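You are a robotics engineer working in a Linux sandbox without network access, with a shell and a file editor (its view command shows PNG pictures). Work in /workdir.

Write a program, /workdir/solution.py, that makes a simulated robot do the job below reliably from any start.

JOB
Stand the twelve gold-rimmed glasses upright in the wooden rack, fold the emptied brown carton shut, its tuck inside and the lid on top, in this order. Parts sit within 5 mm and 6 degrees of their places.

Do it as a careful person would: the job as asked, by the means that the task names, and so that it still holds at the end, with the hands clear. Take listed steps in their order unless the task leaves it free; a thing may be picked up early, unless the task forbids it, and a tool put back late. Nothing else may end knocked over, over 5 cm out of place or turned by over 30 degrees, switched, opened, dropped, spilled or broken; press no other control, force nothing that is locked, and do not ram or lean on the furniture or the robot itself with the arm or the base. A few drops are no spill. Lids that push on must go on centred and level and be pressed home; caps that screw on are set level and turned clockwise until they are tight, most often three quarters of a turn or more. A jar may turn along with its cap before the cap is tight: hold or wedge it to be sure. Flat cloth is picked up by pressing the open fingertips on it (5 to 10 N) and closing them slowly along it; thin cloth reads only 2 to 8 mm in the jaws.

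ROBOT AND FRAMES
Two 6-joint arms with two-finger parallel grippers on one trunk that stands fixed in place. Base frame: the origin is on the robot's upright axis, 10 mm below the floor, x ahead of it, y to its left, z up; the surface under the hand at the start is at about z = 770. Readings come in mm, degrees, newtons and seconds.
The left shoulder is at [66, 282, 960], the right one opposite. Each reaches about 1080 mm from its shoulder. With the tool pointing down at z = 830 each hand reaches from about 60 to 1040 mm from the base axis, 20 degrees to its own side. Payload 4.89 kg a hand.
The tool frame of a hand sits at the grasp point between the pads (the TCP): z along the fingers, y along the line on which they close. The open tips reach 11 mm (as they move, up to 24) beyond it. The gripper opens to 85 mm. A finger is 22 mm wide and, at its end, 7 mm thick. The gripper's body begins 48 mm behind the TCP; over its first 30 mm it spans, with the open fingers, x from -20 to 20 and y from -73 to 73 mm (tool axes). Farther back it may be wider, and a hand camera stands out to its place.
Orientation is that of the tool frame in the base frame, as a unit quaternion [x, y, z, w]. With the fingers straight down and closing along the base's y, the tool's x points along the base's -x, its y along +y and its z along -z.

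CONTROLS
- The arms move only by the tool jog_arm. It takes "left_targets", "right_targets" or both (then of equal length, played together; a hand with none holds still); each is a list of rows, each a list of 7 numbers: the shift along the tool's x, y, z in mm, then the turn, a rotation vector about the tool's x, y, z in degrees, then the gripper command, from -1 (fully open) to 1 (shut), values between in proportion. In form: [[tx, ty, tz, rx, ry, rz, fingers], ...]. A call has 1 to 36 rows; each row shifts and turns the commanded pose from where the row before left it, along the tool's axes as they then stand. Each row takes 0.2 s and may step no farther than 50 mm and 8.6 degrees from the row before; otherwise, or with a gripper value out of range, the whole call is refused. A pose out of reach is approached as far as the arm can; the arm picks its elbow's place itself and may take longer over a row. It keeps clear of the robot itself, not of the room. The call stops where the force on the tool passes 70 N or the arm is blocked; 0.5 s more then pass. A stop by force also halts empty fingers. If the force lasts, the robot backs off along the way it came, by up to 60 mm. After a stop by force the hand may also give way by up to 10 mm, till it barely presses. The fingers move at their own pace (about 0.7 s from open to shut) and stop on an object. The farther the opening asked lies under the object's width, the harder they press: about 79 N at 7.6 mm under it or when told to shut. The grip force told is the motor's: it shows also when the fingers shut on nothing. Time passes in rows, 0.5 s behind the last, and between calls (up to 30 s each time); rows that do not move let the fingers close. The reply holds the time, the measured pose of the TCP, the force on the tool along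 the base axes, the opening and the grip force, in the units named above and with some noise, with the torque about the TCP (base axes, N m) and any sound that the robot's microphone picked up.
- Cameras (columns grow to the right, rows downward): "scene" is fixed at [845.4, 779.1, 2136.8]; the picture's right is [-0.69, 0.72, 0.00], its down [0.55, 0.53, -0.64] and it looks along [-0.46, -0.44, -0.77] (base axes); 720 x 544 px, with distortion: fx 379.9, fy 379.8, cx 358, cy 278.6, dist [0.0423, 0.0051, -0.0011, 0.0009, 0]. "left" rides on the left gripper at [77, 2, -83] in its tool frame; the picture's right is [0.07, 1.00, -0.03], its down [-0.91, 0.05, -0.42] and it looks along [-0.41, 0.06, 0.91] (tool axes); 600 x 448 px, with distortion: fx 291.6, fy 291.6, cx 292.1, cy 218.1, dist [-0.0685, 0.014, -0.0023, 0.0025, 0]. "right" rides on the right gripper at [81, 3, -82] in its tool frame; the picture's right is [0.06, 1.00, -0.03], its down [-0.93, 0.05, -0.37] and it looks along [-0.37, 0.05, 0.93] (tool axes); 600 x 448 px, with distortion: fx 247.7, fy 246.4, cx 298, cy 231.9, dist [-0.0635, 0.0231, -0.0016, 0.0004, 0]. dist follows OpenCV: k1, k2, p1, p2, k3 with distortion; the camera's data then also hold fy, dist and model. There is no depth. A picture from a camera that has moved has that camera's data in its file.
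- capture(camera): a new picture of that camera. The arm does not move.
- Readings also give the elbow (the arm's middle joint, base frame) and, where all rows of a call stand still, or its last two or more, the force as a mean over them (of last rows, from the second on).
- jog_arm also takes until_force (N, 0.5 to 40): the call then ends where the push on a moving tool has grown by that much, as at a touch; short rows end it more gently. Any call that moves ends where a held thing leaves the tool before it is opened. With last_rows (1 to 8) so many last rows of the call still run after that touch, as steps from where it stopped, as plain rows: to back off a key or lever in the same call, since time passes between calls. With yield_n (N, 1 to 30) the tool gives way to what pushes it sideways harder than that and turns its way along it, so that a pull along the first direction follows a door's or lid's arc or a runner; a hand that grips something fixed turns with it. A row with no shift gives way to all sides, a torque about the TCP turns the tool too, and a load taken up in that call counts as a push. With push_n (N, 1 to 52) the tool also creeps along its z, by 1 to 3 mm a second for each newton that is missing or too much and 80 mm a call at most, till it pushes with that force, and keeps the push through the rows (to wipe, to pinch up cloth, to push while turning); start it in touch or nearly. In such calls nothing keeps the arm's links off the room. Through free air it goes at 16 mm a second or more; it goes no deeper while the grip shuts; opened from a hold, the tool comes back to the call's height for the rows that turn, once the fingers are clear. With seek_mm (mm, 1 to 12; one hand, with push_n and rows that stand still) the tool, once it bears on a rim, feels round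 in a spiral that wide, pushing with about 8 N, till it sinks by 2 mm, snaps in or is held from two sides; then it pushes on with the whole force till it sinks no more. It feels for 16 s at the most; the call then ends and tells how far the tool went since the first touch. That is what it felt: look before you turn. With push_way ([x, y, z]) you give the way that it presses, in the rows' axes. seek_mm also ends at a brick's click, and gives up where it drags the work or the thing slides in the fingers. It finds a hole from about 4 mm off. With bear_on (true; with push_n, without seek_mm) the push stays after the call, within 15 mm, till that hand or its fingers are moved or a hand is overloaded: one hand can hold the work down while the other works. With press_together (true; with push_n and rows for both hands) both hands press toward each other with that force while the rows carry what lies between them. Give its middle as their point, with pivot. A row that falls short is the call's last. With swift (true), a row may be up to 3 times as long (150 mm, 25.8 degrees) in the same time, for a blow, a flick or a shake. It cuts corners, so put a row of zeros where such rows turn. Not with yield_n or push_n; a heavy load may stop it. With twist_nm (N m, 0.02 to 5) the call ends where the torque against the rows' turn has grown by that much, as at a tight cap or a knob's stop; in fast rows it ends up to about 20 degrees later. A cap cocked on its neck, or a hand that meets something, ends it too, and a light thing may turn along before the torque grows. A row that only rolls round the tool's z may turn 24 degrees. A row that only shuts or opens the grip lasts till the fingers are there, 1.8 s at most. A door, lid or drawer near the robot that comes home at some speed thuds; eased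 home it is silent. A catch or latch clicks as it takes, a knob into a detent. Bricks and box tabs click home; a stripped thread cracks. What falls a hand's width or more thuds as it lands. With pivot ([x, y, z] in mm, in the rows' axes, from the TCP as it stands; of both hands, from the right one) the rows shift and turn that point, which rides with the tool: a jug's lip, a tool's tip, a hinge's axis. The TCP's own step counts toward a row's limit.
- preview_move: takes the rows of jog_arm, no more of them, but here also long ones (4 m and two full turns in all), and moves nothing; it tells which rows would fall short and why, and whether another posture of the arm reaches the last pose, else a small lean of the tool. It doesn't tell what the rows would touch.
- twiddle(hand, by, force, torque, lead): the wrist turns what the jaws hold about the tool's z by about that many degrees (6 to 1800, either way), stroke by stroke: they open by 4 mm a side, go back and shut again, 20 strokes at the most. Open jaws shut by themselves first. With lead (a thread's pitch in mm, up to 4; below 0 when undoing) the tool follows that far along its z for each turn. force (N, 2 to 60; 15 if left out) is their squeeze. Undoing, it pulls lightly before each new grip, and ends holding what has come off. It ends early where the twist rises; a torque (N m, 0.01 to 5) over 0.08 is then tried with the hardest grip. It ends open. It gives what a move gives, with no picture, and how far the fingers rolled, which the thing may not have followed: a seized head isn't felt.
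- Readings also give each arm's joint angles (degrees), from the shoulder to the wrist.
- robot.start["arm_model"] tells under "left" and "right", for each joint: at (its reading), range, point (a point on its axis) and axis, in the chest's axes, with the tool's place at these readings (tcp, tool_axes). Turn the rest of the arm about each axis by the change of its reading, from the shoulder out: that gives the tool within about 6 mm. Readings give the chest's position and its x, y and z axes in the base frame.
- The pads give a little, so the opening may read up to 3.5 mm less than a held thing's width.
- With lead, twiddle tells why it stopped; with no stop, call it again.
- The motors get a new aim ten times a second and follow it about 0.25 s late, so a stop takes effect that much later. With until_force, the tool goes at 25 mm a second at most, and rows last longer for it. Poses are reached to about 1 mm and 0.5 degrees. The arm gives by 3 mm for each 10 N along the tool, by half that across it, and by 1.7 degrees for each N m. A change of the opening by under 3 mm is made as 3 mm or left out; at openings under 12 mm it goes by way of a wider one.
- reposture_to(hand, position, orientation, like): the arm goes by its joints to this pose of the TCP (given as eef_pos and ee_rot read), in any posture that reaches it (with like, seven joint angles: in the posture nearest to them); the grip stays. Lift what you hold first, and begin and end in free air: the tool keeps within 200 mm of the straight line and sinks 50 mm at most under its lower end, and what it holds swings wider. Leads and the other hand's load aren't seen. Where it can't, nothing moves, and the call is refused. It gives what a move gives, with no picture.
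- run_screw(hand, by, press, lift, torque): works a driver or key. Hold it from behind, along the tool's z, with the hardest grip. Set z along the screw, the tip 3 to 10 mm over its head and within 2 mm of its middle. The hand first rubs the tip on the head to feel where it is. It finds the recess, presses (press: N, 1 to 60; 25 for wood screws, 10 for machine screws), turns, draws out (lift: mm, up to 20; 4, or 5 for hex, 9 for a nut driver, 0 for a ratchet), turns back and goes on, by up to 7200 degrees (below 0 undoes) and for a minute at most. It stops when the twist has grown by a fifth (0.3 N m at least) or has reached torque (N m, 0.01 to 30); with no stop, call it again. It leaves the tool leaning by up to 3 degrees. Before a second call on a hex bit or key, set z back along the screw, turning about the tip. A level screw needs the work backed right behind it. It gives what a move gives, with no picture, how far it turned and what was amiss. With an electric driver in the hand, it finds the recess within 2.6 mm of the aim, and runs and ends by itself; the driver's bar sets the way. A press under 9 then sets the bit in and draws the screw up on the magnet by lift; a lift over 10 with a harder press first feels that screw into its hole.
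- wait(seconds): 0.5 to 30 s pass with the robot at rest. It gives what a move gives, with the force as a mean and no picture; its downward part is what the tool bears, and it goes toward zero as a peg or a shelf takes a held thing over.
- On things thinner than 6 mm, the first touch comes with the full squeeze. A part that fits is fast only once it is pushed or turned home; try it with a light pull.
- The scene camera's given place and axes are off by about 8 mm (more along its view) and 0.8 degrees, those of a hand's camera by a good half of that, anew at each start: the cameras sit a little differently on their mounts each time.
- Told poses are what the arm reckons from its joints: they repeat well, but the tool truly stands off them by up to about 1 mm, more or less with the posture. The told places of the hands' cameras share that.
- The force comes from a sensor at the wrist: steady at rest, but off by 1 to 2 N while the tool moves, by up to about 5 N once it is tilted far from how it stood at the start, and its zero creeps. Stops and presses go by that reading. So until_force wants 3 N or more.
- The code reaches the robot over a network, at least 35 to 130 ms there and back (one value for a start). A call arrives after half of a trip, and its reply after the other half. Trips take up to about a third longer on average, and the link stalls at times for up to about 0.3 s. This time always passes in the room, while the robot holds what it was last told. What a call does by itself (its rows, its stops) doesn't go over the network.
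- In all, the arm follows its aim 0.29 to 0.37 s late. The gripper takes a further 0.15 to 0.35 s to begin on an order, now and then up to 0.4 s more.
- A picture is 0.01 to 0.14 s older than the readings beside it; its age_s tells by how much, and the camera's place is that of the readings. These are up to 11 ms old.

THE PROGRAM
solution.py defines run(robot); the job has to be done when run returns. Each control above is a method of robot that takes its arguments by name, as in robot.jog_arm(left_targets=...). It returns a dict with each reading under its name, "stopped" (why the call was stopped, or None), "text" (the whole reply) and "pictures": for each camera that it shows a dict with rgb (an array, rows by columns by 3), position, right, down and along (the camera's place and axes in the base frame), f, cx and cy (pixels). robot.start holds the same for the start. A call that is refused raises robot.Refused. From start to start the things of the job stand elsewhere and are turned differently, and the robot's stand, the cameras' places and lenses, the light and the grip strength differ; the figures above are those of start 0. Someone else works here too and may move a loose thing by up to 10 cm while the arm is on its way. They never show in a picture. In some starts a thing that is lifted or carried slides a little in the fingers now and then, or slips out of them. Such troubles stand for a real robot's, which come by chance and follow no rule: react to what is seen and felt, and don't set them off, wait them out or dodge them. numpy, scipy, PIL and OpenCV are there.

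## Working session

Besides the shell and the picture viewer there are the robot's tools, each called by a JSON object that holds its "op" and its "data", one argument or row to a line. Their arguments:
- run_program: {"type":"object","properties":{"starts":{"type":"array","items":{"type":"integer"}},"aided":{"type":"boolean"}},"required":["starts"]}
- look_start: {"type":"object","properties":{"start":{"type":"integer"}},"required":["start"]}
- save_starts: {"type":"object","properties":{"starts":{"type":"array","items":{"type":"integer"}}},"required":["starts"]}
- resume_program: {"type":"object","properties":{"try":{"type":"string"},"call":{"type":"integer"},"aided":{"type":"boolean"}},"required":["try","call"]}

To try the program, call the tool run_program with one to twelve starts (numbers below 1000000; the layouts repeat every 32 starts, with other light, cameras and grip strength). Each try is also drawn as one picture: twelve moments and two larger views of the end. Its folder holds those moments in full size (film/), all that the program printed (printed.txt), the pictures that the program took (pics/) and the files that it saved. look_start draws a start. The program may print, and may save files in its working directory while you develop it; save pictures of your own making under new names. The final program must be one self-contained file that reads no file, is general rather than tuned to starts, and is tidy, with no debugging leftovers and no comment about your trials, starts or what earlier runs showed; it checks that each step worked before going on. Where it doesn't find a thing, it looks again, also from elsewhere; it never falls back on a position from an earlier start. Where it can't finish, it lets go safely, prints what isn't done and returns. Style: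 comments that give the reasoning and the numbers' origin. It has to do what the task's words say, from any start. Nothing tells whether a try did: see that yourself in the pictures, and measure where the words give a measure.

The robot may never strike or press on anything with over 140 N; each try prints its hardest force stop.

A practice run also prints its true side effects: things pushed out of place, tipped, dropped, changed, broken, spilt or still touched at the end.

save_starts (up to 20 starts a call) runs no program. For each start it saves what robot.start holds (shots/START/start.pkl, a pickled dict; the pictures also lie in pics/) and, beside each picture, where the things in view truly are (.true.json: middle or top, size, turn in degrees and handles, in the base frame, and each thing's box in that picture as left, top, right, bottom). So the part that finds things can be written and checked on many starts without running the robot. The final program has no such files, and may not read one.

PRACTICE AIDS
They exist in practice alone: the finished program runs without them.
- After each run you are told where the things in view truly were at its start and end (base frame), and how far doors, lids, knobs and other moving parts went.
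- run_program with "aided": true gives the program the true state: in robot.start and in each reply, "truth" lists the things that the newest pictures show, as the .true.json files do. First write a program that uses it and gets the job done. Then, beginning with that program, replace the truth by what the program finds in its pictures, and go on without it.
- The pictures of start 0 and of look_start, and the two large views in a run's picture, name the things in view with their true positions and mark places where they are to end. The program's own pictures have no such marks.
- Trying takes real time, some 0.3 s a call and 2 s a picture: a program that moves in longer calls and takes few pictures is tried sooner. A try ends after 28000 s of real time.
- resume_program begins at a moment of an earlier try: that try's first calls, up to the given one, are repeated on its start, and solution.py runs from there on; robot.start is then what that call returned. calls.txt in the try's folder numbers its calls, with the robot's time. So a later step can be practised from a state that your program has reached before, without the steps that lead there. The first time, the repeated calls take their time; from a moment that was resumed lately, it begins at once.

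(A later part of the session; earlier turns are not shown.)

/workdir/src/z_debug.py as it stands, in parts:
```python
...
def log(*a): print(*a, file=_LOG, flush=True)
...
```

{"op": "run_program", "data": {
  "starts": [66,68,70,73,75,77,79,81,83,94],
  "aided": true
}}

```text
start 66: the program ran to its end; ended at 905 s after 397 calls; force stops 0; side effects: none; picture: runs/084_start66/film.png
truly, at the start (base frame, mm): wooden glass rack middle [736.0, -100.0, 765.0], turned -101.0 degrees; gold-rimmed shot glass middle [898.0, 244.0, 791.0], turned -101.0 degrees; gold-rimmed shot glass middle [888.0, 190.0, 791.0], turned -101.0 degrees; gold-rimmed shot glass middle [877.0, 136.0, 791.0], turned -101.0 degrees; gold-rimmed shot glass middle [867.0, 83.0, 791.0], turned -101.0 degrees; gold-rimmed shot glass middle [843.0, 255.0, 791.0], turned -101.0 degrees; gold-rimmed shot glass middle [833.0, 201.0, 791.0], turned -101.0 degrees; gold-rimmed shot glass middle [822.0, 147.0, 791.0], turned -101.0 degrees; gold-rimmed shot glass middle [812.0, 93.0, 791.0], turned -101.0 degrees; gold-rimmed shot glass middle [788.0, 265.0, 791.0], turned -101.0 degrees; gold-rimmed shot glass middle [777.0, 212.0, 791.0], turned -101.0 degrees; gold-rimmed shot glass middle [767.0, 158.0, 791.0], turned -101.0 degrees; gold-rimmed shot glass middle [756.0, 104.0, 791.0], turned -101.0 degrees; brown carton middle [827.0, 174.0, 790.0], turned -101.0 degrees; kitchen scale tare button middle [639.0, 383.0, 774.0], slid to -0.0 (shut 0.0, open 2.0); brown carton slotted tuck middle [626.0, 213.0, 768.0], turned to 40.0 degrees (shut 0.0, open 80.0)
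truly, at the end (base frame, mm): wooden glass rack middle [609.0, 139.0, 840.0], turned 0.0 degrees; gold-rimmed shot glass middle [707.0, 75.0, 873.0], turned 1.0 degrees; gold-rimmed shot glass middle [708.0, 139.0, 873.0], turned 142.0 degrees; gold-rimmed shot glass middle [639.0, 139.0, 873.0], turned -11.0 degrees; gold-rimmed shot glass middle [576.0, 138.0, 873.0], turned 132.0 degrees; gold-rimmed shot glass middle [707.0, 206.0, 873.0], turned 141.0 degrees; gold-rimmed shot glass middle [509.0, 139.0, 873.0], turned 1.0 degrees; gold-rimmed shot glass middle [641.0, 205.0, 873.0], turned 140.0 degrees; gold-rimmed shot glass middle [640.0, 74.0, 873.0], turned 1.0 degrees; gold-rimmed shot glass middle [575.0, 74.0, 873.0], turned 1.0 degrees; gold-rimmed shot glass middle [575.0, 205.0, 873.0], turned 141.0 degrees; gold-rimmed shot glass middle [508.0, 75.0, 873.0], turned 3.0 degrees; gold-rimmed shot glass middle [509.0, 206.0, 873.0], turned 144.0 degrees; brown carton middle [632.0, 182.0, 790.0], turned -90.0 degrees; brown carton top flap middle [573.0, 183.0, 828.0], turned to -0.0 degrees (shut 0.0, open 100.0); brown carton front wall middle [545.0, 183.0, 792.0], turned to 0.4 degrees (shut 0.0, open 90.0)
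truly, parts that move: kitchen scale tare button slides from 0 (shut) to 2 (open) mm: -0 at the start, -0 to -0 on the way, -0 at the end; brown carton slotted tuck turns from 0 (shut) to 80 (open) degrees: 40 at the start, -7.9 to 40.2 on the way, -7.7 at the end; brown carton lid turns from 0 (shut) to 100 (open) degrees: 60 at the start, -0 to 60.6 on the way, -0 at the end; brown carton front wall turns from 0 (shut) to 90 (open) degrees: 90 at the start, 0.4 to 90 on the way, 0.4 at the end; brown carton back wall turns from 0 (shut) to 90 (open) degrees: 40.2 at the start, 40.2 to 42.2 on the way, 42.2 at the end; brown carton top flap turns from 0 (shut) to 100 (open) degrees: 87.7 at the start, -0 to 90.5 on the way, -0 at the end
Done.

start 68: the program ran to its end; ended at 935 s after 407 calls; force stops 0; side effects: none; picture: runs/084_start68/film.png
truly, at the start (base frame, mm): wooden glass rack middle [763.0, 11.0, 774.0], turned -86.0 degrees; gold-rimmed shot glass middle [838.0, 375.0, 800.0], turned -85.0 degrees; gold-rimmed shot glass middle [844.0, 321.0, 800.0], turned -85.0 degrees; gold-rimmed shot glass middle [849.0, 267.0, 800.0], turned -85.0 degrees; gold-rimmed shot glass middle [854.0, 213.0, 800.0], turned -85.0 degrees; gold-rimmed shot glass middle [783.0, 370.0, 800.0], turned -85.0 degrees; gold-rimmed shot glass middle [788.0, 316.0, 800.0], turned -85.0 degrees; gold-rimmed shot glass middle [793.0, 262.0, 800.0], turned -85.0 degrees; gold-rimmed shot glass middle [798.0, 208.0, 800.0], turned -85.0 degrees; gold-rimmed shot glass middle [727.0, 365.0, 800.0], turned -85.0 degrees; gold-rimmed shot glass middle [732.0, 311.0, 800.0], turned -85.0 degrees; gold-rimmed shot glass middle [737.0, 256.0, 800.0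], turned -85.0 degrees; gold-rimmed shot glass middle [743.0, 202.0, 800.0], turned -85.0 degrees; brown carton middle [791.0, 289.0, 799.0], turned -85.0 degrees; kitchen scale tare button middle [626.0, 467.0, 784.0], slid to -0.0 (shut 0.0, open 2.0); brown carton slotted tuck middle [587.0, 269.0, 777.0], turned to 40.0 degrees (shut 0.0, open 80.0)
truly, at the end (base frame, mm): wooden glass rack middle [597.0, 219.0, 849.0], turned 7.0 degrees; gold-rimmed shot glass middle [492.0, 272.0, 881.0], turned 10.0 degrees; gold-rimmed shot glass middle [704.0, 167.0, 882.0], turned 148.0 degrees; gold-rimmed shot glass middle [629.0, 222.0, 881.0], turned 6.0 degrees; gold-rimmed shot glass middle [693.0, 233.0, 882.0], turned 148.0 degrees; gold-rimmed shot glass middle [564.0, 215.0, 881.0], turned 145.0 degrees; gold-rimmed shot glass middle [637.0, 159.0, 881.0], turned 9.0 degrees; gold-rimmed shot glass middle [687.0, 296.0, 882.0], turned 149.0 degrees; gold-rimmed shot glass middle [499.0, 207.0, 881.0], turned 10.0 degrees; gold-rimmed shot glass middle [574.0, 149.0, 881.0], turned 10.0 degrees; gold-rimmed shot glass middle [622.0, 289.0, 881.0], turned 147.0 degrees; gold-rimmed shot glass middle [508.0, 142.0, 881.0], turned 9.0 degrees; gold-rimmed shot glass middle [557.0, 279.0, 881.0], turned 147.0 degrees; brown carton middle [615.0, 265.0, 799.0], turned -83.0 degrees; brown carton top flap middle [557.0, 258.0, 836.0], turned to -0.0 degrees (shut 0.0, open 100.0); brown carton front wall middle [530.0, 254.0, 801.0], turned to 0.4 degrees (shut 0.0, open 90.0)
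truly, parts that move: kitchen scale tare button slides from 0 (shut) to 2 (open) mm: -0 at the start, -0 to -0 on the way, -0 at the end; brown carton slotted tuck turns from 0 (shut) to 80 (open) degrees: 40 at the start, -1.5 to 40.2 on the way, -0.6 at the end; brown carton lid turns from 0 (shut) to 100 (open) degrees: 60 at the start, -0 to 60.6 on the way, -0 at the end; brown carton top flap turns from 0 (shut) to 100 (open) degrees: 87.1 at the start, -0 to 91.4 on the way, -0 at the end; brown carton back wall turns from 0 (shut) to 90 (open) degrees: 40.2 at the start, 40.2 to 42.3 on the way, 42.3 at the end; brown carton front wall turns from 0 (shut) to 90 (open) degrees: 90 at the start, 0.4 to 90 on the way, 0.4 at the end
Done.

start 70: the program ran to its end; ended at 916 s after 406 calls; force stops 0; side effects: none; picture: runs/084_start70/film.png
truly, at the start (base frame, mm): wooden glass rack middle [711.0, -20.0, 761.0], turned -72.0 degrees; gold-rimmed shot glass middle [834.0, 348.0, 787.0], turned -94.0 degrees; gold-rimmed shot glass middle [830.0, 293.0, 787.0], turned -95.0 degrees; gold-rimmed shot glass middle [825.0, 238.0, 787.0], turned -94.0 degrees; gold-rimmed shot glass middle [821.0, 183.0, 787.0], turned -95.0 degrees; gold-rimmed shot glass middle [778.0, 352.0, 787.0], turned -95.0 degrees; gold-rimmed shot glass middle [773.0, 297.0, 787.0], turned -94.0 degrees; gold-rimmed shot glass middle [769.0, 242.0, 787.0], turned -95.0 degrees; gold-rimmed shot glass middle [765.0, 187.0, 787.0], turned -94.0 degrees; gold-rimmed shot glass middle [721.0, 356.0, 787.0], turned -94.0 degrees; gold-rimmed shot glass middle [717.0, 302.0, 787.0], turned -95.0 degrees; gold-rimmed shot glass middle [712.0, 247.0, 787.0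], turned -94.0 degrees; gold-rimmed shot glass middle [708.0, 192.0, 787.0], turned -95.0 degrees; brown carton middle [771.0, 270.0, 786.0], turned -94.0 degrees; kitchen scale tare button middle [534.0, 527.0, 770.0], slid to -0.0 (shut 0.0, open 2.0); kitchen scale middle [632.0, 558.0, 760.0], turned -105.0 degrees
truly, at the end (base frame, mm): wooden glass rack middle [711.0, -20.0, 761.0], turned -72.0 degrees; gold-rimmed shot glass middle [659.0, -73.0, 794.0], turned -96.0 degrees; gold-rimmed shot glass middle [700.0, 11.0, 794.0], turned -95.0 degrees; gold-rimmed shot glass middle [742.0, -114.0, 794.0], turned 75.0 degrees; gold-rimmed shot glass middle [722.0, -50.0, 794.0], turned 69.0 degrees; gold-rimmed shot glass middle [743.0, 95.0, 794.0], turned -96.0 degrees; gold-rimmed shot glass middle [805.0, -94.0, 794.0], turned 69.0 degrees; gold-rimmed shot glass middle [638.0, -10.0, 794.0], turned -95.0 degrees; gold-rimmed shot glass middle [680.0, 75.0, 794.0], turned -95.0 degrees; gold-rimmed shot glass middle [783.0, -29.0, 794.0], turned 72.0 degrees; gold-rimmed shot glass middle [616.0, 54.0, 794.0], turned -94.0 degrees; gold-rimmed shot glass middle [764.0, 35.0, 794.0], turned 72.0 degrees; brown carton middle [771.0, 271.0, 786.0], turned -94.0 degrees; brown carton slotted tuck middle [565.0, 285.0, 762.0], turned to 40.2 degrees (shut 0.0, open 80.0); kitchen scale tare button middle [534.0, 527.0, 770.0], slid to -0.0 (shut 0.0, open 2.0); brown carton top flap middle [586.0, 284.0, 754.0], turned to 89.1 degrees (shut 0.0, open 100.0)
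truly, parts that move: kitchen scale tare button slides from 0 (shut) to 2 (open) mm: -0 at the start, -0 to -0 on the way, -0 at the end; brown carton lid turns from 0 (shut) to 100 (open) degrees: 60 at the start, 60 to 62.2 on the way, 62.2 at the end; brown carton front wall turns from 0 (shut) to 90 (open) degrees: 90 at the start, 90 to 90 on the way, 90 at the end; brown carton slotted tuck turns from 0 (shut) to 80 (open) degrees: 40 at the start, 40 to 40.2 on the way, 40.2 at the end; brown carton top flap turns from 0 (shut) to 100 (open) degrees: 87.1 at the start, 87.1 to 89.1 on the way, 89.1 at the end; brown carton back wall turns from 0 (shut) to 90 (open) degrees: 40.2 at the start, 40.2 to 90 on the way, 90 at the end; spare carton top flap turns from 0 (shut) to 100 (open) degrees: -0 at the start, -0 to -0 on the way, -0 at the end; spare carton front wall turns from 0 (shut) to 90 (open) degrees: -0 at the start, -0 to -0 on the way, -0 at the end
Trouble: stopped in row 11 (left hand): the held thing left the tool; the commanded pose is now the measured one
Trouble: a pose was out of reach
Trouble: a pose was out of reach
Trouble: a pose was out of reach
Not done: 1 of the glasses are not in the rack; the carton is not shut

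start 73: the program ran to its end; ended at 923 s after 390 calls; force stops 0; side effects: none; picture: runs/084_start73/film.png
truly, at the start (base frame, mm): wooden glass rack middle [593.0, -119.0, 769.0], turned -89.0 degrees; gold-rimmed shot glass middle [724.0, 232.0, 793.0], turned -89.0 degrees; gold-rimmed shot glass middle [725.0, 182.0, 793.0], turned -89.0 degrees; gold-rimmed shot glass middle [726.0, 131.0, 793.0], turned -89.0 degrees; gold-rimmed shot glass middle [728.0, 81.0, 793.0], turned -89.0 degrees; gold-rimmed shot glass middle [672.0, 231.0, 793.0], turned -89.0 degrees; gold-rimmed shot glass middle [673.0, 180.0, 793.0], turned -89.0 degrees; gold-rimmed shot glass middle [675.0, 130.0, 793.0], turned -89.0 degrees; gold-rimmed shot glass middle [676.0, 80.0, 793.0], turned -89.0 degrees; gold-rimmed shot glass middle [620.0, 229.0, 793.0], turned -89.0 degrees; gold-rimmed shot glass middle [622.0, 179.0, 793.0], turned -89.0 degrees; gold-rimmed shot glass middle [623.0, 129.0, 793.0], turned -89.0 degrees; gold-rimmed shot glass middle [624.0, 78.0, 793.0], turned -89.0 degrees; brown carton middle [674.0, 155.0, 792.0], turned -89.0 degrees; kitchen scale tare button middle [505.0, 349.0, 780.0], slid to -0.0 (shut 0.0, open 2.0); kitchen scale middle [562.0, 433.0, 769.0], turned -67.0 degrees
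truly, at the end (base frame, mm): wooden glass rack middle [526.0, 87.0, 839.0], turned 3.0 degrees; gold-rimmed shot glass middle [431.0, 143.0, 868.0], turned 5.0 degrees; gold-rimmed shot glass middle [619.0, 31.0, 869.0], turned 143.0 degrees; gold-rimmed shot glass middle [559.0, 28.0, 869.0], turned 5.0 degrees; gold-rimmed shot glass middle [618.0, 91.0, 869.0], turned 142.0 degrees; gold-rimmed shot glass middle [497.0, 85.0, 869.0], turned 141.0 degrees; gold-rimmed shot glass middle [557.0, 87.0, 869.0], turned 2.0 degrees; gold-rimmed shot glass middle [615.0, 151.0, 869.0], turned 144.0 degrees; gold-rimmed shot glass middle [435.0, 82.0, 868.0], turned 4.0 degrees; gold-rimmed shot glass middle [498.0, 26.0, 869.0], turned 3.0 degrees; gold-rimmed shot glass middle [554.0, 149.0, 869.0], turned 144.0 degrees; gold-rimmed shot glass middle [438.0, 22.0, 868.0], turned 4.0 degrees; gold-rimmed shot glass middle [493.0, 145.0, 869.0], turned 144.0 degrees; brown carton middle [546.0, 129.0, 792.0], turned -87.0 degrees; kitchen scale tare button middle [505.0, 349.0, 780.0], slid to -0.0 (shut 0.0, open 2.0); brown carton top flap middle [492.0, 126.0, 827.0], turned to -0.0 degrees (shut 0.0, open 100.0)
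truly, parts that move: kitchen scale tare button slides from 0 (shut) to 2 (open) mm: -0 at the start, -0 to -0 on the way, -0 at the end; brown carton lid turns from 0 (shut) to 100 (open) degrees: 60 at the start, -0 to 60.5 on the way, -0 at the end; brown carton front wall turns from 0 (shut) to 90 (open) degrees: 90 at the start, 90 to 90 on the way, 90 at the end; brown carton back wall turns from 0 (shut) to 90 (open) degrees: 40.1 at the start, 40.1 to 41.9 on the way, 41.9 at the end; brown carton slotted tuck turns from 0 (shut) to 80 (open) degrees: 40 at the start, -2.6 to 40.1 on the way, 0.4 at the end; brown carton top flap turns from 0 (shut) to 100 (open) degrees: 87.3 at the start, -0 to 91.5 on the way, -0 at the end
Done.

start 75: the program ran to its end; ended at 944 s after 395 calls; force stops 0; side effects: none; picture: runs/084_start75/film.png
truly, at the start (base frame, mm): wooden glass rack middle [727.0, -133.0, 778.0], turned -113.0 degrees; gold-rimmed shot glass middle [912.0, 198.0, 804.0], turned -113.0 degrees; gold-rimmed shot glass middle [891.0, 148.0, 804.0], turned -113.0 degrees; gold-rimmed shot glass middle [870.0, 98.0, 804.0], turned -113.0 degrees; gold-rimmed shot glass middle [849.0, 48.0, 804.0], turned -113.0 degrees; gold-rimmed shot glass middle [860.0, 220.0, 804.0], turned -113.0 degrees; gold-rimmed shot glass middle [839.0, 170.0, 804.0], turned -113.0 degrees; gold-rimmed shot glass middle [818.0, 120.0, 804.0], turned -113.0 degrees; gold-rimmed shot glass middle [797.0, 70.0, 804.0], turned -113.0 degrees; gold-rimmed shot glass middle [809.0, 242.0, 804.0], turned -113.0 degrees; gold-rimmed shot glass middle [788.0, 192.0, 804.0], turned -113.0 degrees; gold-rimmed shot glass middle [767.0, 141.0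, 804.0], turned -113.0 degrees; gold-rimmed shot glass middle [746.0, 91.0, 804.0], turned -113.0 degrees; brown carton middle [829.0, 145.0, 803.0], turned -113.0 degrees; brown carton slotted tuck middle [641.0, 224.0, 781.0], turned to 40.0 degrees (shut 0.0, open 80.0); kitchen scale tare button middle [624.0, 368.0, 787.0], slid to -0.0 (shut 0.0, open 2.0)
truly, at the end (base frame, mm): wooden glass rack middle [599.0, 122.0, 852.0], turned 0.0 degrees; gold-rimmed shot glass middle [632.0, 122.0, 885.0], turned -24.0 degrees; gold-rimmed shot glass middle [696.0, 122.0, 885.0], turned 142.0 degrees; gold-rimmed shot glass middle [501.0, 122.0, 885.0], turned -1.0 degrees; gold-rimmed shot glass middle [567.0, 121.0, 885.0], turned 116.0 degrees; gold-rimmed shot glass middle [697.0, 186.0, 885.0], turned 141.0 degrees; gold-rimmed shot glass middle [697.0, 55.0, 885.0], turned -1.0 degrees; gold-rimmed shot glass middle [632.0, 187.0, 885.0], turned 140.0 degrees; gold-rimmed shot glass middle [633.0, 57.0, 885.0], turned -1.0 degrees; gold-rimmed shot glass middle [566.0, 57.0, 885.0], turned 0.0 degrees; gold-rimmed shot glass middle [565.0, 187.0, 885.0], turned 138.0 degrees; gold-rimmed shot glass middle [501.0, 57.0, 885.0], turned -1.0 degrees; gold-rimmed shot glass middle [502.0, 188.0, 885.0], turned 141.0 degrees; brown carton middle [620.0, 164.0, 803.0], turned -91.0 degrees; brown carton top flap middle [562.0, 165.0, 840.0], turned to -0.0 degrees (shut 0.0, open 100.0); brown carton front wall middle [534.0, 165.0, 805.0], turned to 0.4 degrees (shut 0.0, open 90.0)
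truly, parts that move: brown carton slotted tuck turns from 0 (shut) to 80 (open) degrees: 40 at the start, -1.7 to 40.2 on the way, -1 at the end; kitchen scale tare button slides from 0 (shut) to 2 (open) mm: -0 at the start, -0 to -0 on the way, -0 at the end; brown carton lid turns from 0 (shut) to 100 (open) degrees: 60 at the start, -0 to 60.6 on the way, -0 at the end; brown carton back wall turns from 0 (shut) to 90 (open) degrees: 40.2 at the start, 40.2 to 42.3 on the way, 42.3 at the end; brown carton front wall turns from 0 (shut) to 90 (open) degrees: 90 at the start, 0.4 to 90 on the way, 0.4 at the end; brown carton top flap turns from 0 (shut) to 100 (open) degrees: 87.7 at the start, -0 to 89.9 on the way, -0 at the end
Done.

start 77: the program ran to its end; ended at 956 s after 390 calls; force stops 0; side effects: none; picture: runs/084_start77/film.png
truly, at the start (base frame, mm): wooden glass rack middle [685.0, -52.0, 776.0], turned -64.0 degrees; gold-rimmed shot glass middle [733.0, 324.0, 801.0], turned -72.0 degrees; gold-rimmed shot glass middle [748.0, 276.0, 801.0], turned -72.0 degrees; gold-rimmed shot glass middle [764.0, 227.0, 801.0], turned -72.0 degrees; gold-rimmed shot glass middle [779.0, 178.0, 801.0], turned -72.0 degrees; gold-rimmed shot glass middle [683.0, 308.0, 801.0], turned -72.0 degrees; gold-rimmed shot glass middle [698.0, 260.0, 801.0], turned -72.0 degrees; gold-rimmed shot glass middle [714.0, 211.0, 801.0], turned -72.0 degrees; gold-rimmed shot glass middle [729.0, 162.0, 801.0], turned -72.0 degrees; gold-rimmed shot glass middle [633.0, 293.0, 801.0], turned -72.0 degrees; gold-rimmed shot glass middle [648.0, 244.0, 801.0], turned -72.0 degrees; gold-rimmed shot glass middle [664.0, 195.0, 801.0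], turned -72.0 degrees; gold-rimmed shot glass middle [679.0, 146.0, 801.0], turned -72.0 degrees; brown carton middle [706.0, 235.0, 800.0], turned -72.0 degrees; kitchen scale tare button middle [507.0, 447.0, 786.0], slid to -0.0 (shut 0.0, open 2.0); brown carton slotted tuck middle [523.0, 177.0, 779.0], turned to 40.0 degrees (shut 0.0, open 80.0)
truly, at the end (base frame, mm): wooden glass rack middle [564.0, 145.0, 847.0], turned 17.0 degrees; gold-rimmed shot glass middle [613.0, 96.0, 877.0], turned 8.0 degrees; gold-rimmed shot glass middle [671.0, 113.0, 877.0], turned 157.0 degrees; gold-rimmed shot glass middle [593.0, 154.0, 877.0], turned 17.0 degrees; gold-rimmed shot glass middle [535.0, 136.0, 877.0], turned 167.0 degrees; gold-rimmed shot glass middle [652.0, 173.0, 877.0], turned 159.0 degrees; gold-rimmed shot glass middle [457.0, 175.0, 877.0], turned 9.0 degrees; gold-rimmed shot glass middle [576.0, 212.0, 877.0], turned 158.0 degrees; gold-rimmed shot glass middle [554.0, 78.0, 877.0], turned 8.0 degrees; gold-rimmed shot glass middle [476.0, 119.0, 877.0], turned 7.0 degrees; gold-rimmed shot glass middle [633.0, 231.0, 877.0], turned 160.0 degrees; gold-rimmed shot glass middle [494.0, 59.0, 877.0], turned 8.0 degrees; gold-rimmed shot glass middle [515.0, 194.0, 877.0], turned 155.0 degrees; brown carton middle [573.0, 191.0, 800.0], turned -72.0 degrees; brown carton top flap middle [521.0, 175.0, 835.0], turned to -0.0 degrees (shut 0.0, open 100.0); brown carton lid middle [591.0, 197.0, 837.0], turned to -0.0 degrees (shut 0.0, open 100.0)
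truly, parts that move: kitchen scale tare button slides from 0 (shut) to 2 (open) mm: -0 at the start, -0 to -0 on the way, -0 at the end; brown carton slotted tuck turns from 0 (shut) to 80 (open) degrees: 40 at the start, -1.2 to 40.2 on the way, 0.6 at the end; brown carton lid turns from 0 (shut) to 100 (open) degrees: 60 at the start, -0 to 60.5 on the way, -0 at the end; brown carton top flap turns from 0 (shut) to 100 (open) degrees: 87 at the start, -0 to 91.4 on the way, -0 at the end; brown carton back wall turns from 0 (shut) to 90 (open) degrees: 40.1 at the start, 40.1 to 42.2 on the way, 42.2 at the end; brown carton front wall turns from 0 (shut) to 90 (open) degrees: 90 at the start, 90 to 90 on the way, 90 at the end
Done.

start 79: the program ran to its end; ended at 944 s after 407 calls; force stops 0; side effects: none; picture: runs/084_start79/film.png
truly, at the start (base frame, mm): wooden glass rack middle [732.0, -131.0, 777.0], turned -104.0 degrees; gold-rimmed shot glass middle [924.0, 193.0, 804.0], turned -108.0 degrees; gold-rimmed shot glass middle [906.0, 141.0, 804.0], turned -108.0 degrees; gold-rimmed shot glass middle [889.0, 89.0, 804.0], turned -108.0 degrees; gold-rimmed shot glass middle [872.0, 36.0, 804.0], turned -108.0 degrees; gold-rimmed shot glass middle [870.0, 211.0, 804.0], turned -108.0 degrees; gold-rimmed shot glass middle [853.0, 159.0, 804.0], turned -108.0 degrees; gold-rimmed shot glass middle [835.0, 107.0, 804.0], turned -108.0 degrees; gold-rimmed shot glass middle [818.0, 54.0, 804.0], turned -108.0 degrees; gold-rimmed shot glass middle [816.0, 229.0, 804.0], turned -108.0 degrees; gold-rimmed shot glass middle [799.0, 177.0, 804.0], turned -108.0 degrees; gold-rimmed shot glass middle [781.0, 124.0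, 804.0], turned -108.0 degrees; gold-rimmed shot glass middle [764.0, 72.0, 804.0], turned -108.0 degrees; brown carton middle [844.0, 133.0, 802.0], turned -108.0 degrees; kitchen scale tare button middle [635.0, 456.0, 786.0], slid to -0.0 (shut 0.0, open 2.0); round tray middle [727.0, -454.0, 779.0], turned -88.0 degrees
truly, at the end (base frame, mm): wooden glass rack middle [597.0, 117.0, 853.0], turned 1.0 degrees; gold-rimmed shot glass middle [698.0, 54.0, 886.0], turned -3.0 degrees; gold-rimmed shot glass middle [696.0, 120.0, 886.0], turned 142.0 degrees; gold-rimmed shot glass middle [630.0, 118.0, 886.0], turned -16.0 degrees; gold-rimmed shot glass middle [563.0, 117.0, 886.0], turned 127.0 degrees; gold-rimmed shot glass middle [695.0, 186.0, 886.0], turned 141.0 degrees; gold-rimmed shot glass middle [497.0, 117.0, 886.0], turned -2.0 degrees; gold-rimmed shot glass middle [628.0, 186.0, 886.0], turned 141.0 degrees; gold-rimmed shot glass middle [631.0, 53.0, 886.0], turned -3.0 degrees; gold-rimmed shot glass middle [563.0, 49.0, 886.0], turned -3.0 degrees; gold-rimmed shot glass middle [563.0, 183.0, 886.0], turned 143.0 degrees; gold-rimmed shot glass middle [497.0, 51.0, 886.0], turned -2.0 degrees; gold-rimmed shot glass middle [495.0, 183.0, 886.0], turned 141.0 degrees; brown carton middle [620.0, 161.0, 802.0], turned -90.0 degrees; brown carton top flap middle [560.0, 160.0, 840.0], turned to -0.0 degrees (shut 0.0, open 100.0); brown carton front wall middle [532.0, 160.0, 805.0], turned to 0.4 degrees (shut 0.0, open 90.0)
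truly, parts that move: kitchen scale tare button slides from 0 (shut) to 2 (open) mm: -0 at the start, -0 to -0 on the way, -0 at the end; brown carton slotted tuck turns from 0 (shut) to 80 (open) degrees: 40 at the start, -2.1 to 40 on the way, -2 at the end; brown carton lid turns from 0 (shut) to 100 (open) degrees: 60 at the start, -0 to 60.6 on the way, -0 at the end; brown carton front wall turns from 0 (shut) to 90 (open) degrees: 90 at the start, 0.4 to 90 on the way, 0.4 at the end; brown carton back wall turns from 0 (shut) to 90 (open) degrees: 40.2 at the start, 40.2 to 42.4 on the way, 42.4 at the end; brown carton top flap turns from 0 (shut) to 100 (open) degrees: 87.1 at the start, -0 to 91.1 on the way, -0 at the end
Done.

start 81: the program ran to its end; ended at 941 s after 411 calls; force stops 0; side effects: none; picture: runs/084_start81/film.png
truly, at the start (base frame, mm): wooden glass rack middle [782.0, -139.0, 770.0], turned -96.0 degrees; gold-rimmed shot glass middle [888.0, 232.0, 796.0], turned -81.0 degrees; gold-rimmed shot glass middle [897.0, 179.0, 796.0], turned -81.0 degrees; gold-rimmed shot glass middle [905.0, 126.0, 796.0], turned -81.0 degrees; gold-rimmed shot glass middle [913.0, 73.0, 796.0], turned -81.0 degrees; gold-rimmed shot glass middle [834.0, 224.0, 796.0], turned -81.0 degrees; gold-rimmed shot glass middle [842.0, 171.0, 796.0], turned -81.0 degrees; gold-rimmed shot glass middle [850.0, 118.0, 796.0], turned -81.0 degrees; gold-rimmed shot glass middle [859.0, 65.0, 796.0], turned -81.0 degrees; gold-rimmed shot glass middle [780.0, 215.0, 796.0], turned -81.0 degrees; gold-rimmed shot glass middle [788.0, 162.0, 796.0], turned -81.0 degrees; gold-rimmed shot glass middle [796.0, 110.0, 796.0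], turned -81.0 degrees; gold-rimmed shot glass middle [804.0, 57.0, 796.0], turned -81.0 degrees; brown carton middle [846.0, 144.0, 794.0], turned -81.0 degrees; kitchen scale tare button middle [697.0, 421.0, 780.0], slid to -0.0 (shut 0.0, open 2.0); brown carton slotted tuck middle [648.0, 114.0, 773.0], turned to 40.0 degrees (shut 0.0, open 80.0)
truly, at the end (base frame, mm): wooden glass rack middle [630.0, 82.0, 844.0], turned 12.0 degrees; gold-rimmed shot glass middle [522.0, 124.0, 875.0], turned 27.0 degrees; gold-rimmed shot glass middle [736.0, 39.0, 876.0], turned 152.0 degrees; gold-rimmed shot glass middle [659.0, 89.0, 876.0], turned 11.0 degrees; gold-rimmed shot glass middle [725.0, 103.0, 876.0], turned 151.0 degrees; gold-rimmed shot glass middle [599.0, 76.0, 876.0], turned 134.0 degrees; gold-rimmed shot glass middle [674.0, 28.0, 876.0], turned 26.0 degrees; gold-rimmed shot glass middle [710.0, 165.0, 876.0], turned 156.0 degrees; gold-rimmed shot glass middle [534.0, 65.0, 875.0], turned 26.0 degrees; gold-rimmed shot glass middle [612.0, 11.0, 875.0], turned 26.0 degrees; gold-rimmed shot glass middle [648.0, 153.0, 876.0], turned 152.0 degrees; gold-rimmed shot glass middle [547.0, 2.0, 875.0], turned 27.0 degrees; gold-rimmed shot glass middle [584.0, 140.0, 876.0], turned 151.0 degrees; brown carton middle [645.0, 130.0, 794.0], turned -79.0 degrees; brown carton top flap middle [588.0, 119.0, 831.0], turned to -0.0 degrees (shut 0.0, open 100.0); brown carton front wall middle [561.0, 113.0, 797.0], turned to 0.4 degrees (shut 0.0, open 90.0)
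truly, parts that move: kitchen scale tare button slides from 0 (shut) to 2 (open) mm: -0 at the start, -0 to -0 on the way, -0 at the end; brown carton slotted tuck turns from 0 (shut) to 80 (open) degrees: 40 at the start, -1.3 to 40 on the way, -0.8 at the end; brown carton top flap turns from 0 (shut) to 100 (open) degrees: 87.1 at the start, -0 to 91.2 on the way, -0 at the end; brown carton front wall turns from 0 (shut) to 90 (open) degrees: 90 at the start, 0.4 to 90 on the way, 0.4 at the end; brown carton lid turns from 0 (shut) to 100 (open) degrees: 60 at the start, -0 to 60.6 on the way, -0 at the end; brown carton back wall turns from 0 (shut) to 90 (open) degrees: 40.2 at the start, 40.2 to 42.2 on the way, 42.2 at the end
Done.

start 83: the program ran to its end; ended at 1420 s after 657 calls; force stops 0; side effects: none; picture: runs/084_start83/film.png
truly, at the start (base frame, mm): wooden glass rack middle [770.0, -158.0, 763.0], turned -77.0 degrees; gold-rimmed shot glass middle [903.0, 187.0, 786.0], turned -93.0 degrees; gold-rimmed shot glass middle [901.0, 139.0, 786.0], turned -93.0 degrees; gold-rimmed shot glass middle [898.0, 91.0, 786.0], turned -93.0 degrees; gold-rimmed shot glass middle [895.0, 43.0, 786.0], turned -93.0 degrees; gold-rimmed shot glass middle [854.0, 189.0, 786.0], turned -93.0 degrees; gold-rimmed shot glass middle [851.0, 141.0, 786.0], turned -93.0 degrees; gold-rimmed shot glass middle [849.0, 93.0, 786.0], turned -93.0 degrees; gold-rimmed shot glass middle [846.0, 45.0, 786.0], turned -93.0 degrees; gold-rimmed shot glass middle [804.0, 192.0, 786.0], turned -93.0 degrees; gold-rimmed shot glass middle [802.0, 144.0, 786.0], turned -93.0 degrees; gold-rimmed shot glass middle [799.0, 96.0, 786.0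], turned -93.0 degrees; gold-rimmed shot glass middle [797.0, 48.0, 786.0], turned -93.0 degrees; brown carton middle [850.0, 117.0, 785.0], turned -93.0 degrees; kitchen scale tare button middle [732.0, 370.0, 773.0], slid to -0.0 (shut 0.0, open 2.0); kitchen scale middle [821.0, 420.0, 763.0], turned -94.0 degrees
truly, at the end (base frame, mm): wooden glass rack middle [751.0, -157.0, 763.0], turned -77.0 degrees; gold-rimmed shot glass middle [703.0, -198.0, 792.0], turned -91.0 degrees; gold-rimmed shot glass middle [863.0, 130.0, 786.0], turned -92.0 degrees; gold-rimmed shot glass middle [746.0, -130.0, 792.0], turned -91.0 degrees; gold-rimmed shot glass middle [860.0, 34.0, 786.0], turned -92.0 degrees; gold-rimmed shot glass middle [765.0, -172.0, 790.0], turned 30.0 degrees; gold-rimmed shot glass middle [789.0, -60.0, 792.0], turned -91.0 degrees; gold-rimmed shot glass middle [826.0, -229.0, 792.0], turned 64.0 degrees; gold-rimmed shot glass middle [689.0, -142.0, 792.0], turned -90.0 degrees; gold-rimmed shot glass middle [733.0, -72.0, 792.0], turned -91.0 degrees; gold-rimmed shot glass middle [814.0, -175.0, 792.0], turned 66.0 degrees; gold-rimmed shot glass middle [675.0, -86.0, 792.0], turned -91.0 degrees; gold-rimmed shot glass middle [800.0, -117.0, 792.0], turned 67.0 degrees; brown carton middle [812.0, 107.0, 785.0], turned -92.0 degrees; brown carton slotted tuck middle [625.0, 113.0, 765.0], turned to 0.3 degrees (shut 0.0, open 80.0); kitchen scale tare button middle [732.0, 370.0, 773.0], slid to -0.0 (shut 0.0, open 2.0)
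truly, parts that move: kitchen scale tare button slides from 0 (shut) to 2 (open) mm: -0 at the start, -0 to -0 on the way, -0 at the end; brown carton lid turns from 0 (shut) to 100 (open) degrees: 60 at the start, 60 to 60.3 on the way, 60.3 at the end; brown carton slotted tuck turns from 0 (shut) to 80 (open) degrees: 40 at the start, -0.5 to 40 on the way, 0.3 at the end; brown carton front wall turns from 0 (shut) to 90 (open) degrees: 90 at the start, 89.6 to 90 on the way, 90 at the end; brown carton top flap turns from 0 (shut) to 100 (open) degrees: 87 at the start, 87 to 91.1 on the way, 91.1 at the end; brown carton back wall turns from 0 (shut) to 90 (open) degrees: 40.1 at the start, 40.1 to 41.5 on the way, 41.5 at the end
Trouble: a glass does not stand in its pocket
Trouble: a glass was not found
Trouble: a glass was not found
Trouble: a glass was not found
Not done: 3 of the glasses are not in the rack; the carton is not shut

start 94: the program ran to its end; ended at 992 s after 425 calls; force stops 0; side effects: none; picture: runs/084_start94/film.png
truly, at the start (base frame, mm): wooden glass rack middle [838.0, -19.0, 761.0], turned -75.0 degrees; gold-rimmed shot glass middle [914.0, 323.0, 784.0], turned -101.0 degrees; gold-rimmed shot glass middle [905.0, 275.0, 784.0], turned -101.0 degrees; gold-rimmed shot glass middle [896.0, 227.0, 784.0], turned -101.0 degrees; gold-rimmed shot glass middle [887.0, 180.0, 784.0], turned -101.0 degrees; gold-rimmed shot glass middle [865.0, 332.0, 784.0], turned -101.0 degrees; gold-rimmed shot glass middle [856.0, 284.0, 784.0], turned -101.0 degrees; gold-rimmed shot glass middle [847.0, 237.0, 784.0], turned -101.0 degrees; gold-rimmed shot glass middle [838.0, 189.0, 784.0], turned -101.0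 degrees; gold-rimmed shot glass middle [816.0, 342.0, 784.0], turned -101.0 degrees; gold-rimmed shot glass middle [807.0, 294.0, 784.0], turned -101.0 degrees; gold-rimmed shot glass middle [798.0, 246.0, 784.0], turned -101.0 degrees; gold-rimmed shot glass middle [789.0, 198.0, 784.0], turned -101.0 degrees; brown carton middle [851.0, 261.0, 783.0], turned -101.0 degrees; kitchen scale tare button middle [651.0, 475.0, 772.0], slid to -0.0 (shut 0.0, open 2.0); brown carton slotted tuck middle [672.0, 294.0, 764.0], turned to 40.0 degrees (shut 0.0, open 80.0)
truly, at the end (base frame, mm): wooden glass rack middle [631.0, 214.0, 828.0], turned 0.0 degrees; gold-rimmed shot glass middle [543.0, 273.0, 857.0], turned -26.0 degrees; gold-rimmed shot glass middle [718.0, 154.0, 857.0], turned 140.0 degrees; gold-rimmed shot glass middle [659.0, 155.0, 857.0], turned -26.0 degrees; gold-rimmed shot glass middle [720.0, 212.0, 857.0], turned 139.0 degrees; gold-rimmed shot glass middle [603.0, 214.0, 857.0], turned 155.0 degrees; gold-rimmed shot glass middle [659.0, 214.0, 857.0], turned -11.0 degrees; gold-rimmed shot glass middle [720.0, 271.0, 857.0], turned 139.0 degrees; gold-rimmed shot glass middle [542.0, 215.0, 857.0], turned -26.0 degrees; gold-rimmed shot glass middle [601.0, 155.0, 857.0], turned -26.0 degrees; gold-rimmed shot glass middle [661.0, 272.0, 857.0], turned 140.0 degrees; gold-rimmed shot glass middle [543.0, 156.0, 857.0], turned -26.0 degrees; gold-rimmed shot glass middle [603.0, 272.0, 857.0], turned 140.0 degrees; brown carton middle [652.0, 254.0, 783.0], turned -91.0 degrees; brown carton top flap middle [599.0, 255.0, 817.0], turned to -0.0 degrees (shut 0.0, open 100.0); brown carton front wall middle [574.0, 255.0, 785.0], turned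 to 0.4 degrees (shut 0.0, open 90.0)
truly, parts that move: kitchen scale tare button slides from 0 (shut) to 2 (open) mm: -0 at the start, -0 to -0 on the way, -0 at the end; brown carton slotted tuck turns from 0 (shut) to 80 (open) degrees: 40 at the start, -0.5 to 40.1 on the way, 2.2 at the end; brown carton lid turns from 0 (shut) to 100 (open) degrees: 60 at the start, -0 to 60.4 on the way, -0 at the end; brown carton front wall turns from 0 (shut) to 90 (open) degrees: 90 at the start, 0.4 to 90 on the way, 0.4 at the end; brown carton top flap turns from 0 (shut) to 100 (open) degrees: 87 at the start, -0 to 92.3 on the way, -0 at the end; brown carton back wall turns from 0 (shut) to 90 (open) degrees: 40.1 at the start, 40.1 to 41.6 on the way, 41.6 at the end
Trouble: the fingers did not get into the rack's pockets
Done.
```

```bash
cd /workdir; cat > tr.sh <<'EOF'
# usage: tr.sh run pattern before after [width]: log round the first match
f=runs/$1/log.txt; n=$(grep -n "$2" $f | head -1 | cut -d: -f1); a=$((n-$3)); [ $a -lt 1 ] && a=1
sed -n "$a,$((n+$4))p" $f | grep -v "rim stands<count" | sed -E 's/  */ /g; s/\[ /[/g; s/ \]/]/g; s/([a-z_]+<[a-z_]+)<[a-z_<]*/\1/; s/stopped in row/row/; s/\((left|right) hand\): the force on the tool chan.*/touch/; s/ tilt \[-?0. -?0. -?0.\]//' | grep -v "TROUBLE \(unpack\|fold \|weigh\)" | cut -c1-${5:-150}
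EOF
bash tr.sh 084_start66 "== fold " 0 24 130; echo; bash tr.sh 084_start70 "held thing" 3 45 140 | grep -v "CAP\|look<look_for"
```

```text
== fold () after call 287
c288 l t625 look<approach [701.9 252.6 956.5] e [0.1 0.3 -0.9] F [0. 0.5 -0.2] gap 40.1 
c289 CAP 58 left look<approach C[828,175,790]-101/0 fwall=90.0 stuck=40.2
 fit carton[828. 175.9 755.4] -10.8 1.063 q0.95 seen0.89
c290 l t626 arrive<pinch [634. 296.5 818.5] e [-0. 0.2 -0.3] F [0.5 0.5 0.] gap 40.1 
c291 l t629 grip<pinch [634.9 296.3 790.2] e [0.9 -0. 1.4] F [0.6 0.9 1.6] gap 1.7 
c292 l t635 pull<fold [417.6 264.8 795.6] e [0.9 -0. 0.2] F [0.6 0.5 0.3] gap 1.7 
== raise_front () after call 292
c293 r t638 look<pin [640.4 105.7 970.2] e [1.7 0.4 0.] F [1.1 0.5 -0.1] gap 0.0 
c294 CAP 59 right look<pin C[629,182,791]-90/0 stuck=1.2 tflap=90.4
 fit carton[629.6 182.3 755.4] -0.1 1.063 q0.97 seen0.98
c295 r t640 bear_down<press [657.7 114.1 851.7] e [0.6 0.3 0.3] F [0.5 1. 0.7] gap 0.0 
c296 r t642 bear_down<press [658.2 113.7 845.] e [1.1 -0.1 -6.4] F [1.4 -1.1 14.] gap 0.0 
 lowest 62.2
c297 l t644 raise_front<fold [457.6 264.2 856.2] e [0.2 -0.3 0.5] F [0.9 0.3 -1.] gap 1.7 
c298 r t647 arrive<raise_front [382.8 144. 906.3] e [-0.2 -1.4 -13.9] F [0.4 1.1 1.9] gap 0.0 
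c299 r t649 raise_front<fold [424.1 146.6 810.2] e [0.1 1.3 -0.6] F [0.1 0.9 2.1] gap 0.0 
c300 l t650 grip<release [457.6 264.3 856.3] e [0.2 -0.2 0.6] F [-0.3 0.3 0.3] gap 13.9 
c301 l t651 raise_front<fold [477.9 264.4 884.9] e [0.5 -0. 0.5] F [0. -0.2 0.] gap 13.9 
== fold_flap () after call 301
c302 l t653 look<pin [630. 235.7 972.1] e [0.3 0.2 1.3] F [-0.3 0.6 -0.2] gap 0.0 
c303 CAP 60 left look<pin C[628,182,790]-90/0 stuck=-7.9 tflap=74.3
 fit carton[629.5 181.7 755.4] 0.1 1.063 q0.96 seen0.76
c304 l t655 bear_down<press [657.2 181.6 851.6] e [0.1 -0.2 -0.5] F [0. 0.1 0.3] gap 0.0 
c305 l t657 bear_down<press [657.2 181.3 847.9] e [0.1 -0.5 -4.2] F [-3.9 1.5 16.1] gap 0.0 

 fit carton[771.6 270.3 750.9] -3.8 1.072 q0.96 seen0.44
c263 l t592 make_room<rack_upturned [824.5 299.7 834.2] e [-0. -0.2 5.5] F [-4.5 -2.1 11.1] gap 42.5 
c264 l t593 grip<make_room [824.7 300.1 834.3] e [0.2 0.2 5.6] F [-3.3 -2.5 13.] gap 41.1 
c265 l t596 feel<make_room [809.4 296.4 914.] e [173.3 38.8 0.8] F [-2.7 -1.7 1.1] gap 35.7 row 11 (left hand): the held thing left the tool
!! TROUBLE rack_upturned Trouble('row 11 (left hand): the held thing left the tool; the commanded pose is now the measured one')
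== recover () after call 265
c266 l t597 grip<release [809.5 296.4 914.] e [0.1 0. 0.] F [-2.5 -1.7 0.9] gap 46.9 
c267 l t603 free<free_hands [499.9 300.1 1000.] e [-0.1 0.1 0.] F [-0.2 0. -0.4] gap 46.9 
c268 r t605 free<free_hands [419.6 -320.5 999.5] e [-0.4 -0.5 -0.5] F [-0.3 -0.4 1.1] gap 57.5 
c269 r t608 look<locate [734.4 -6.7 1006.1] e [-0.8 0.4 -0.3] F [-0.3 -0.1 0.4] gap 57.5 
 fit rack[711.4 -20.1 750.9] 18.5 1.072 q0.52 seen1.00
c271 r t611 look<locate [712.6 7. 1006.5] e [0.4 -0.3 0.1] F [0. -0.2 1.] gap 57.5 
 fit rack[711.4 -20.1 750.9] 18.6 1.072 q0.56 seen1.00
c273 r t616 count_racked<recover [419.4 -319.6 997.9] e [-0.6 0.4 -2.1] F [-0.4 0. 0.1] gap 57.5 
c274 l t618 look<locate [763.3 272.2 999.4] e [-0.1 0.2 0.3] F [-0.4 0.1 0.] gap 46.9 
 fit carton[771.7 270.6 750.9] -3.8 1.072 q0.99 seen0.94
c276 l t621 recover [500. 299.2 999.1] e [0. -0.8 -0.9] F [-0.5 0.3 -0.2] gap 46.9 
 glass n4 [832. 242.8 795.5] [98.3 -10.9 14.6] q0.10 true (70, 87)
```

```bash
cd /workdir && bash tr.sh 084_start83 "TROUBLE" 30 0 140; grep "  glass" runs/084_start83/log.txt | head -8; echo; bash tr.sh 084_start94 "TROUBLE" 6 0 140; grep -h "feel<take_rack" runs/084_start94/log.txt | sed -E 's/  */ /g' | cut -c1-150
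```

```text
c225 l t473 make_room<rack_upturned [808.6 184.5 829.9] e [0.5 -0.5 4.8] F [-0.7 -3.2 8.4] gap 36.8 
c226 l t475 grip<make_room [808.6 184.9 829.9] e [0.5 -0.1 4.8] F [1. -3.6 8.7] gap 35.5 
c227 l t477 feel<make_room [784.3 185.7 832.4] e [0.5 0.3 -0.5] F [0.8 -2. -1.5] gap 35.5 
c228 l t478 feel<make_room [784.5 185.5 830.5] e [0.7 0.1 -0.4] F [1. -2.2 -1.] gap 35.5 
c229 l t479 grip<release [784.5 185.4 830.9] e [0.7 -0. 0.] F [0.3 -3.7 0.9] gap 42.0 
c230 l t481 feel<take_by_foot [788.2 186.6 850.2] e [-0.6 0.1 -0.7] F [0.4 -1.6 -0.6] gap 50.9 
c231 l t483 feel<take_by_foot [788.7 186.5 817.7] e [-0.1 -0. -1.2] F [0.3 -1.3 0.] gap 50.9 
c232 l t485 grip<take_by_foot [788.7 186.5 817.8] e [-0.1 -0. -1.1] F [0. -1.4 0.6] gap 37.2 
c233 l t493 arrive<hand_over [592.6 38.6 894.4] e [0.4 -11.7 33.9] F [0.2 -1.8 -0.8] gap 37.2 
c234 l t494 arrive<hand_over [592.8 50.7 859.] e [0.6 0.4 -1.5] F [1. -3.2 -1.4] gap 37.2 
c235 r t497 look<hand_over [592.9 -65.2 882.4] e [0.3 0.8 -0.2] F [-1.9 -3.5 1.3] gap 59.5 
c236 CAP 48 right look<hand_over C[812,107,785]-92/0 stuck=0.3 tflap=91.1
 rim hand_over<turn_into_rack at [592.6 -11.6 857.3] off [-4.6 3.7 -3.5] tilt [-2.9 0.4 2.6] q0.88
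c237 r t500 grip<hand_over [589.4 -13.2 857.2] e [1.5 -0.8 1.3] F [2.7 -4.4 1.7] gap 42.4 
c238 l t502 grip<release [590.5 51.6 858.2] e [-2.3 0.9 -0.8] F [1.2 -2.6 -1.5] gap 50.9 
c239 l t506 hand_over<turn_into_rack [499.8 300.9 1000.] e [-0.2 0.9 0.] F [-0.1 -0.6 0.2] gap 50.9 
c240 r t513 look<approach [755.7 -188.4 902.] e [-0.3 -1. -0.3] F [-0.7 -0.6 0.2] gap 42.4 
c241 CAP 49 right look<approach C[812,107,785]-92/0
 fit rack[751.2 -157.3 754.] 13.0 0.941 q0.61 seen0.91
c242 r t514 feel<stand_in_rack [756.5 -187.6 901.7] e [0.2 0.3 -0.3] F [-0.6 -0.2 -0.1] gap 42.4 
c243 r t517 feel<stand_in_rack [756.9 -187.2 844.] e [0.6 0.7 0.3] F [-0.5 -0.6 0.5] gap 42.4 
c244 r t518 feel<stand_in_rack [756. -188.4 845.] e [-0.3 -0.5 1.] F [-0.5 -0.6 0.] gap 42.4 
c245 r t520 feel<stand_in_rack [756.2 -187.9 831.6] e [-0.1 0. 14.9] F [-0.8 -0.4 1.7] gap 42.4 row 7 touch
c246 r t521 feel<stand_in_rack [754.2 -184.9 843.3] e [-0.5 -0.6 -0.3] F [-0.5 -0.7 -0.2] gap 42.4 
c247 r t523 feel<stand_in_rack [754.4 -184.7 831.2] e [-0.3 -0.4 14.5] F [-0.1 -0.5 0.3] gap 42.4 row 6 touch
c248 r t524 grip<release [754.4 -184.7 831.2] e [0. 0. 0.] F [-0.2 -0.4 0.4] gap 51.6 
c249 r t526 look<stand_in_rack [754.9 -184.2 916.4] e [0.5 0.5 0.2] F [-0.5 0.1 0.3] gap 51.6 
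c250 CAP 50 right look<stand_in_rack C[812,107,785]-92/0
 fit rack[751.2 -157.2 754.] 13.0 0.941 q0.63 seen0.94
 rim stands<stand_in_rack at [757.8 -185.5 821.1] off [4.1 8.7 0.] q0.37
!! TROUBLE rack_upturned Trouble('a glass does not stand in its pocket')
    glass n4 [ 766.1 -172.   790.5] [52.1 66.7 53.2] q0.18 true (1, 58)
    glass n8 [ 765.2 -171.9  790.8] [50.7 63.4 58.4] q0.16 true (1, 58)
    glass n12 [ 766.6 -172.4  785.4] [44.9 64.3 62.1] q0.14 true (5, 58)
    glass n4 [ 711.2 -250.5  798.2] [ 10.4 -12.6 -98.7] q0.10 true (54, 0)
    glass n8 [ 766.8 -173.2  787.3] [42.8 69.8 57.4] q0.05 true (3, 58)
    glass n12 [ 764.4 -174.1  787.2] [51.  66.1 55.1] q0.05 true (4, 58)
    glass n4 [766.1  33.  810.9] [-99.5   9.6   0.4] q0.16 true (97, 180)
    glass n8 [677.9  -5.9 763.2] [99.6 -9.1  0.9] q0.09 true (85, 0)

c36 r t80 look<approach [837.8 -17.7 884.8] e [0.2 0.6 -0.1] F [-0.1 0. 0.3] gap 42.0 
c37 CAP 15 right look<approach C[851,261,783]-101/0 clid=60.0
 fit rack[837.8 -18.2 751.9] 15.2 0.950 q0.96 seen0.87
c38 r t81 feel<take_rack [837.4 -18.5 862.4] e [-0.4 -0.3 1.] F [-0.4 0.2 0.1] gap 42.0 
c39 r t84 feel<take_rack [838.5 -18.8 797.3] e [0.7 -0.6 0.9] F [-0.4 0.4 0.6] gap 42.0 
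c40 r t86 feel<take_rack [838.5 -18.8 791.7] e [0.7 -0.6 17.3] F [0. 0.2 0.9] gap 42.0 row 6 touch
!! TROUBLE take_rack Trouble("the fingers did not get into the rack's pockets")
c38 r t81 feel<take_rack<bring_in_reach<unpack<work [837.4 -18.5 862.4] e [-0.4 -0.3 1. ] F [-0.4 0.2 0.1] gap 42.0 
c39 r t84 feel<take_rack<bring_in_reach<unpack<work [838.5 -18.8 797.3] e [ 0.7 -0.6 0.9] F [-0.4 0.4 0.6] gap 42.0 
c40 r t86 feel<take_rack<bring_in_reach<unpack<work [838.5 -18.8 791.7] e [ 0.7 -0.6 17.3] F [0. 0.2 0.9] gap 42.0 stopped in row 6 (right hand): the 
c54 r t118 feel<take_rack<bring_in_reach<unpack<work [786.5 -22.7 861.8] e [-0. -0.6 0.4] F [ 0.2 -0.3 0.7] gap 42.0 
c55 r t121 feel<take_rack<bring_in_reach<unpack<work [786.6 -22.5 796.6] e [ 0.1 -0.4 0.2] F [-0.3 0. 0.5] gap 42.0 
c56 r t124 feel<take_rack<bring_in_reach<unpack<work [786.7 -22.7 782.4] e [ 0.2 -0.6 8. ] F [0. 0.6 0.5] gap 42.0 stopped in row 9 (right hand): the 
c374 r t863 feel<take_rack<weigh_down<work [769.3 -5.5 862.3] e [ 0.2 -0.7 0.9] F [ 0.1 -1.1 -0.1] gap 42.5 
c375 r t866 feel<take_rack<weigh_down<work [769.1 -5.2 796.5] e [ 0. -0.4 0.1] F [-0.1 -0.7 0.3] gap 42.5 
c376 r t869 feel<take_rack<weigh_down<work [768.9 -5.1 782.2] e [-0.2 -0.3 7.8] F [-0.3 -0.7 0.6] gap 42.5 stopped in row 10 (right hand): the force o
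```

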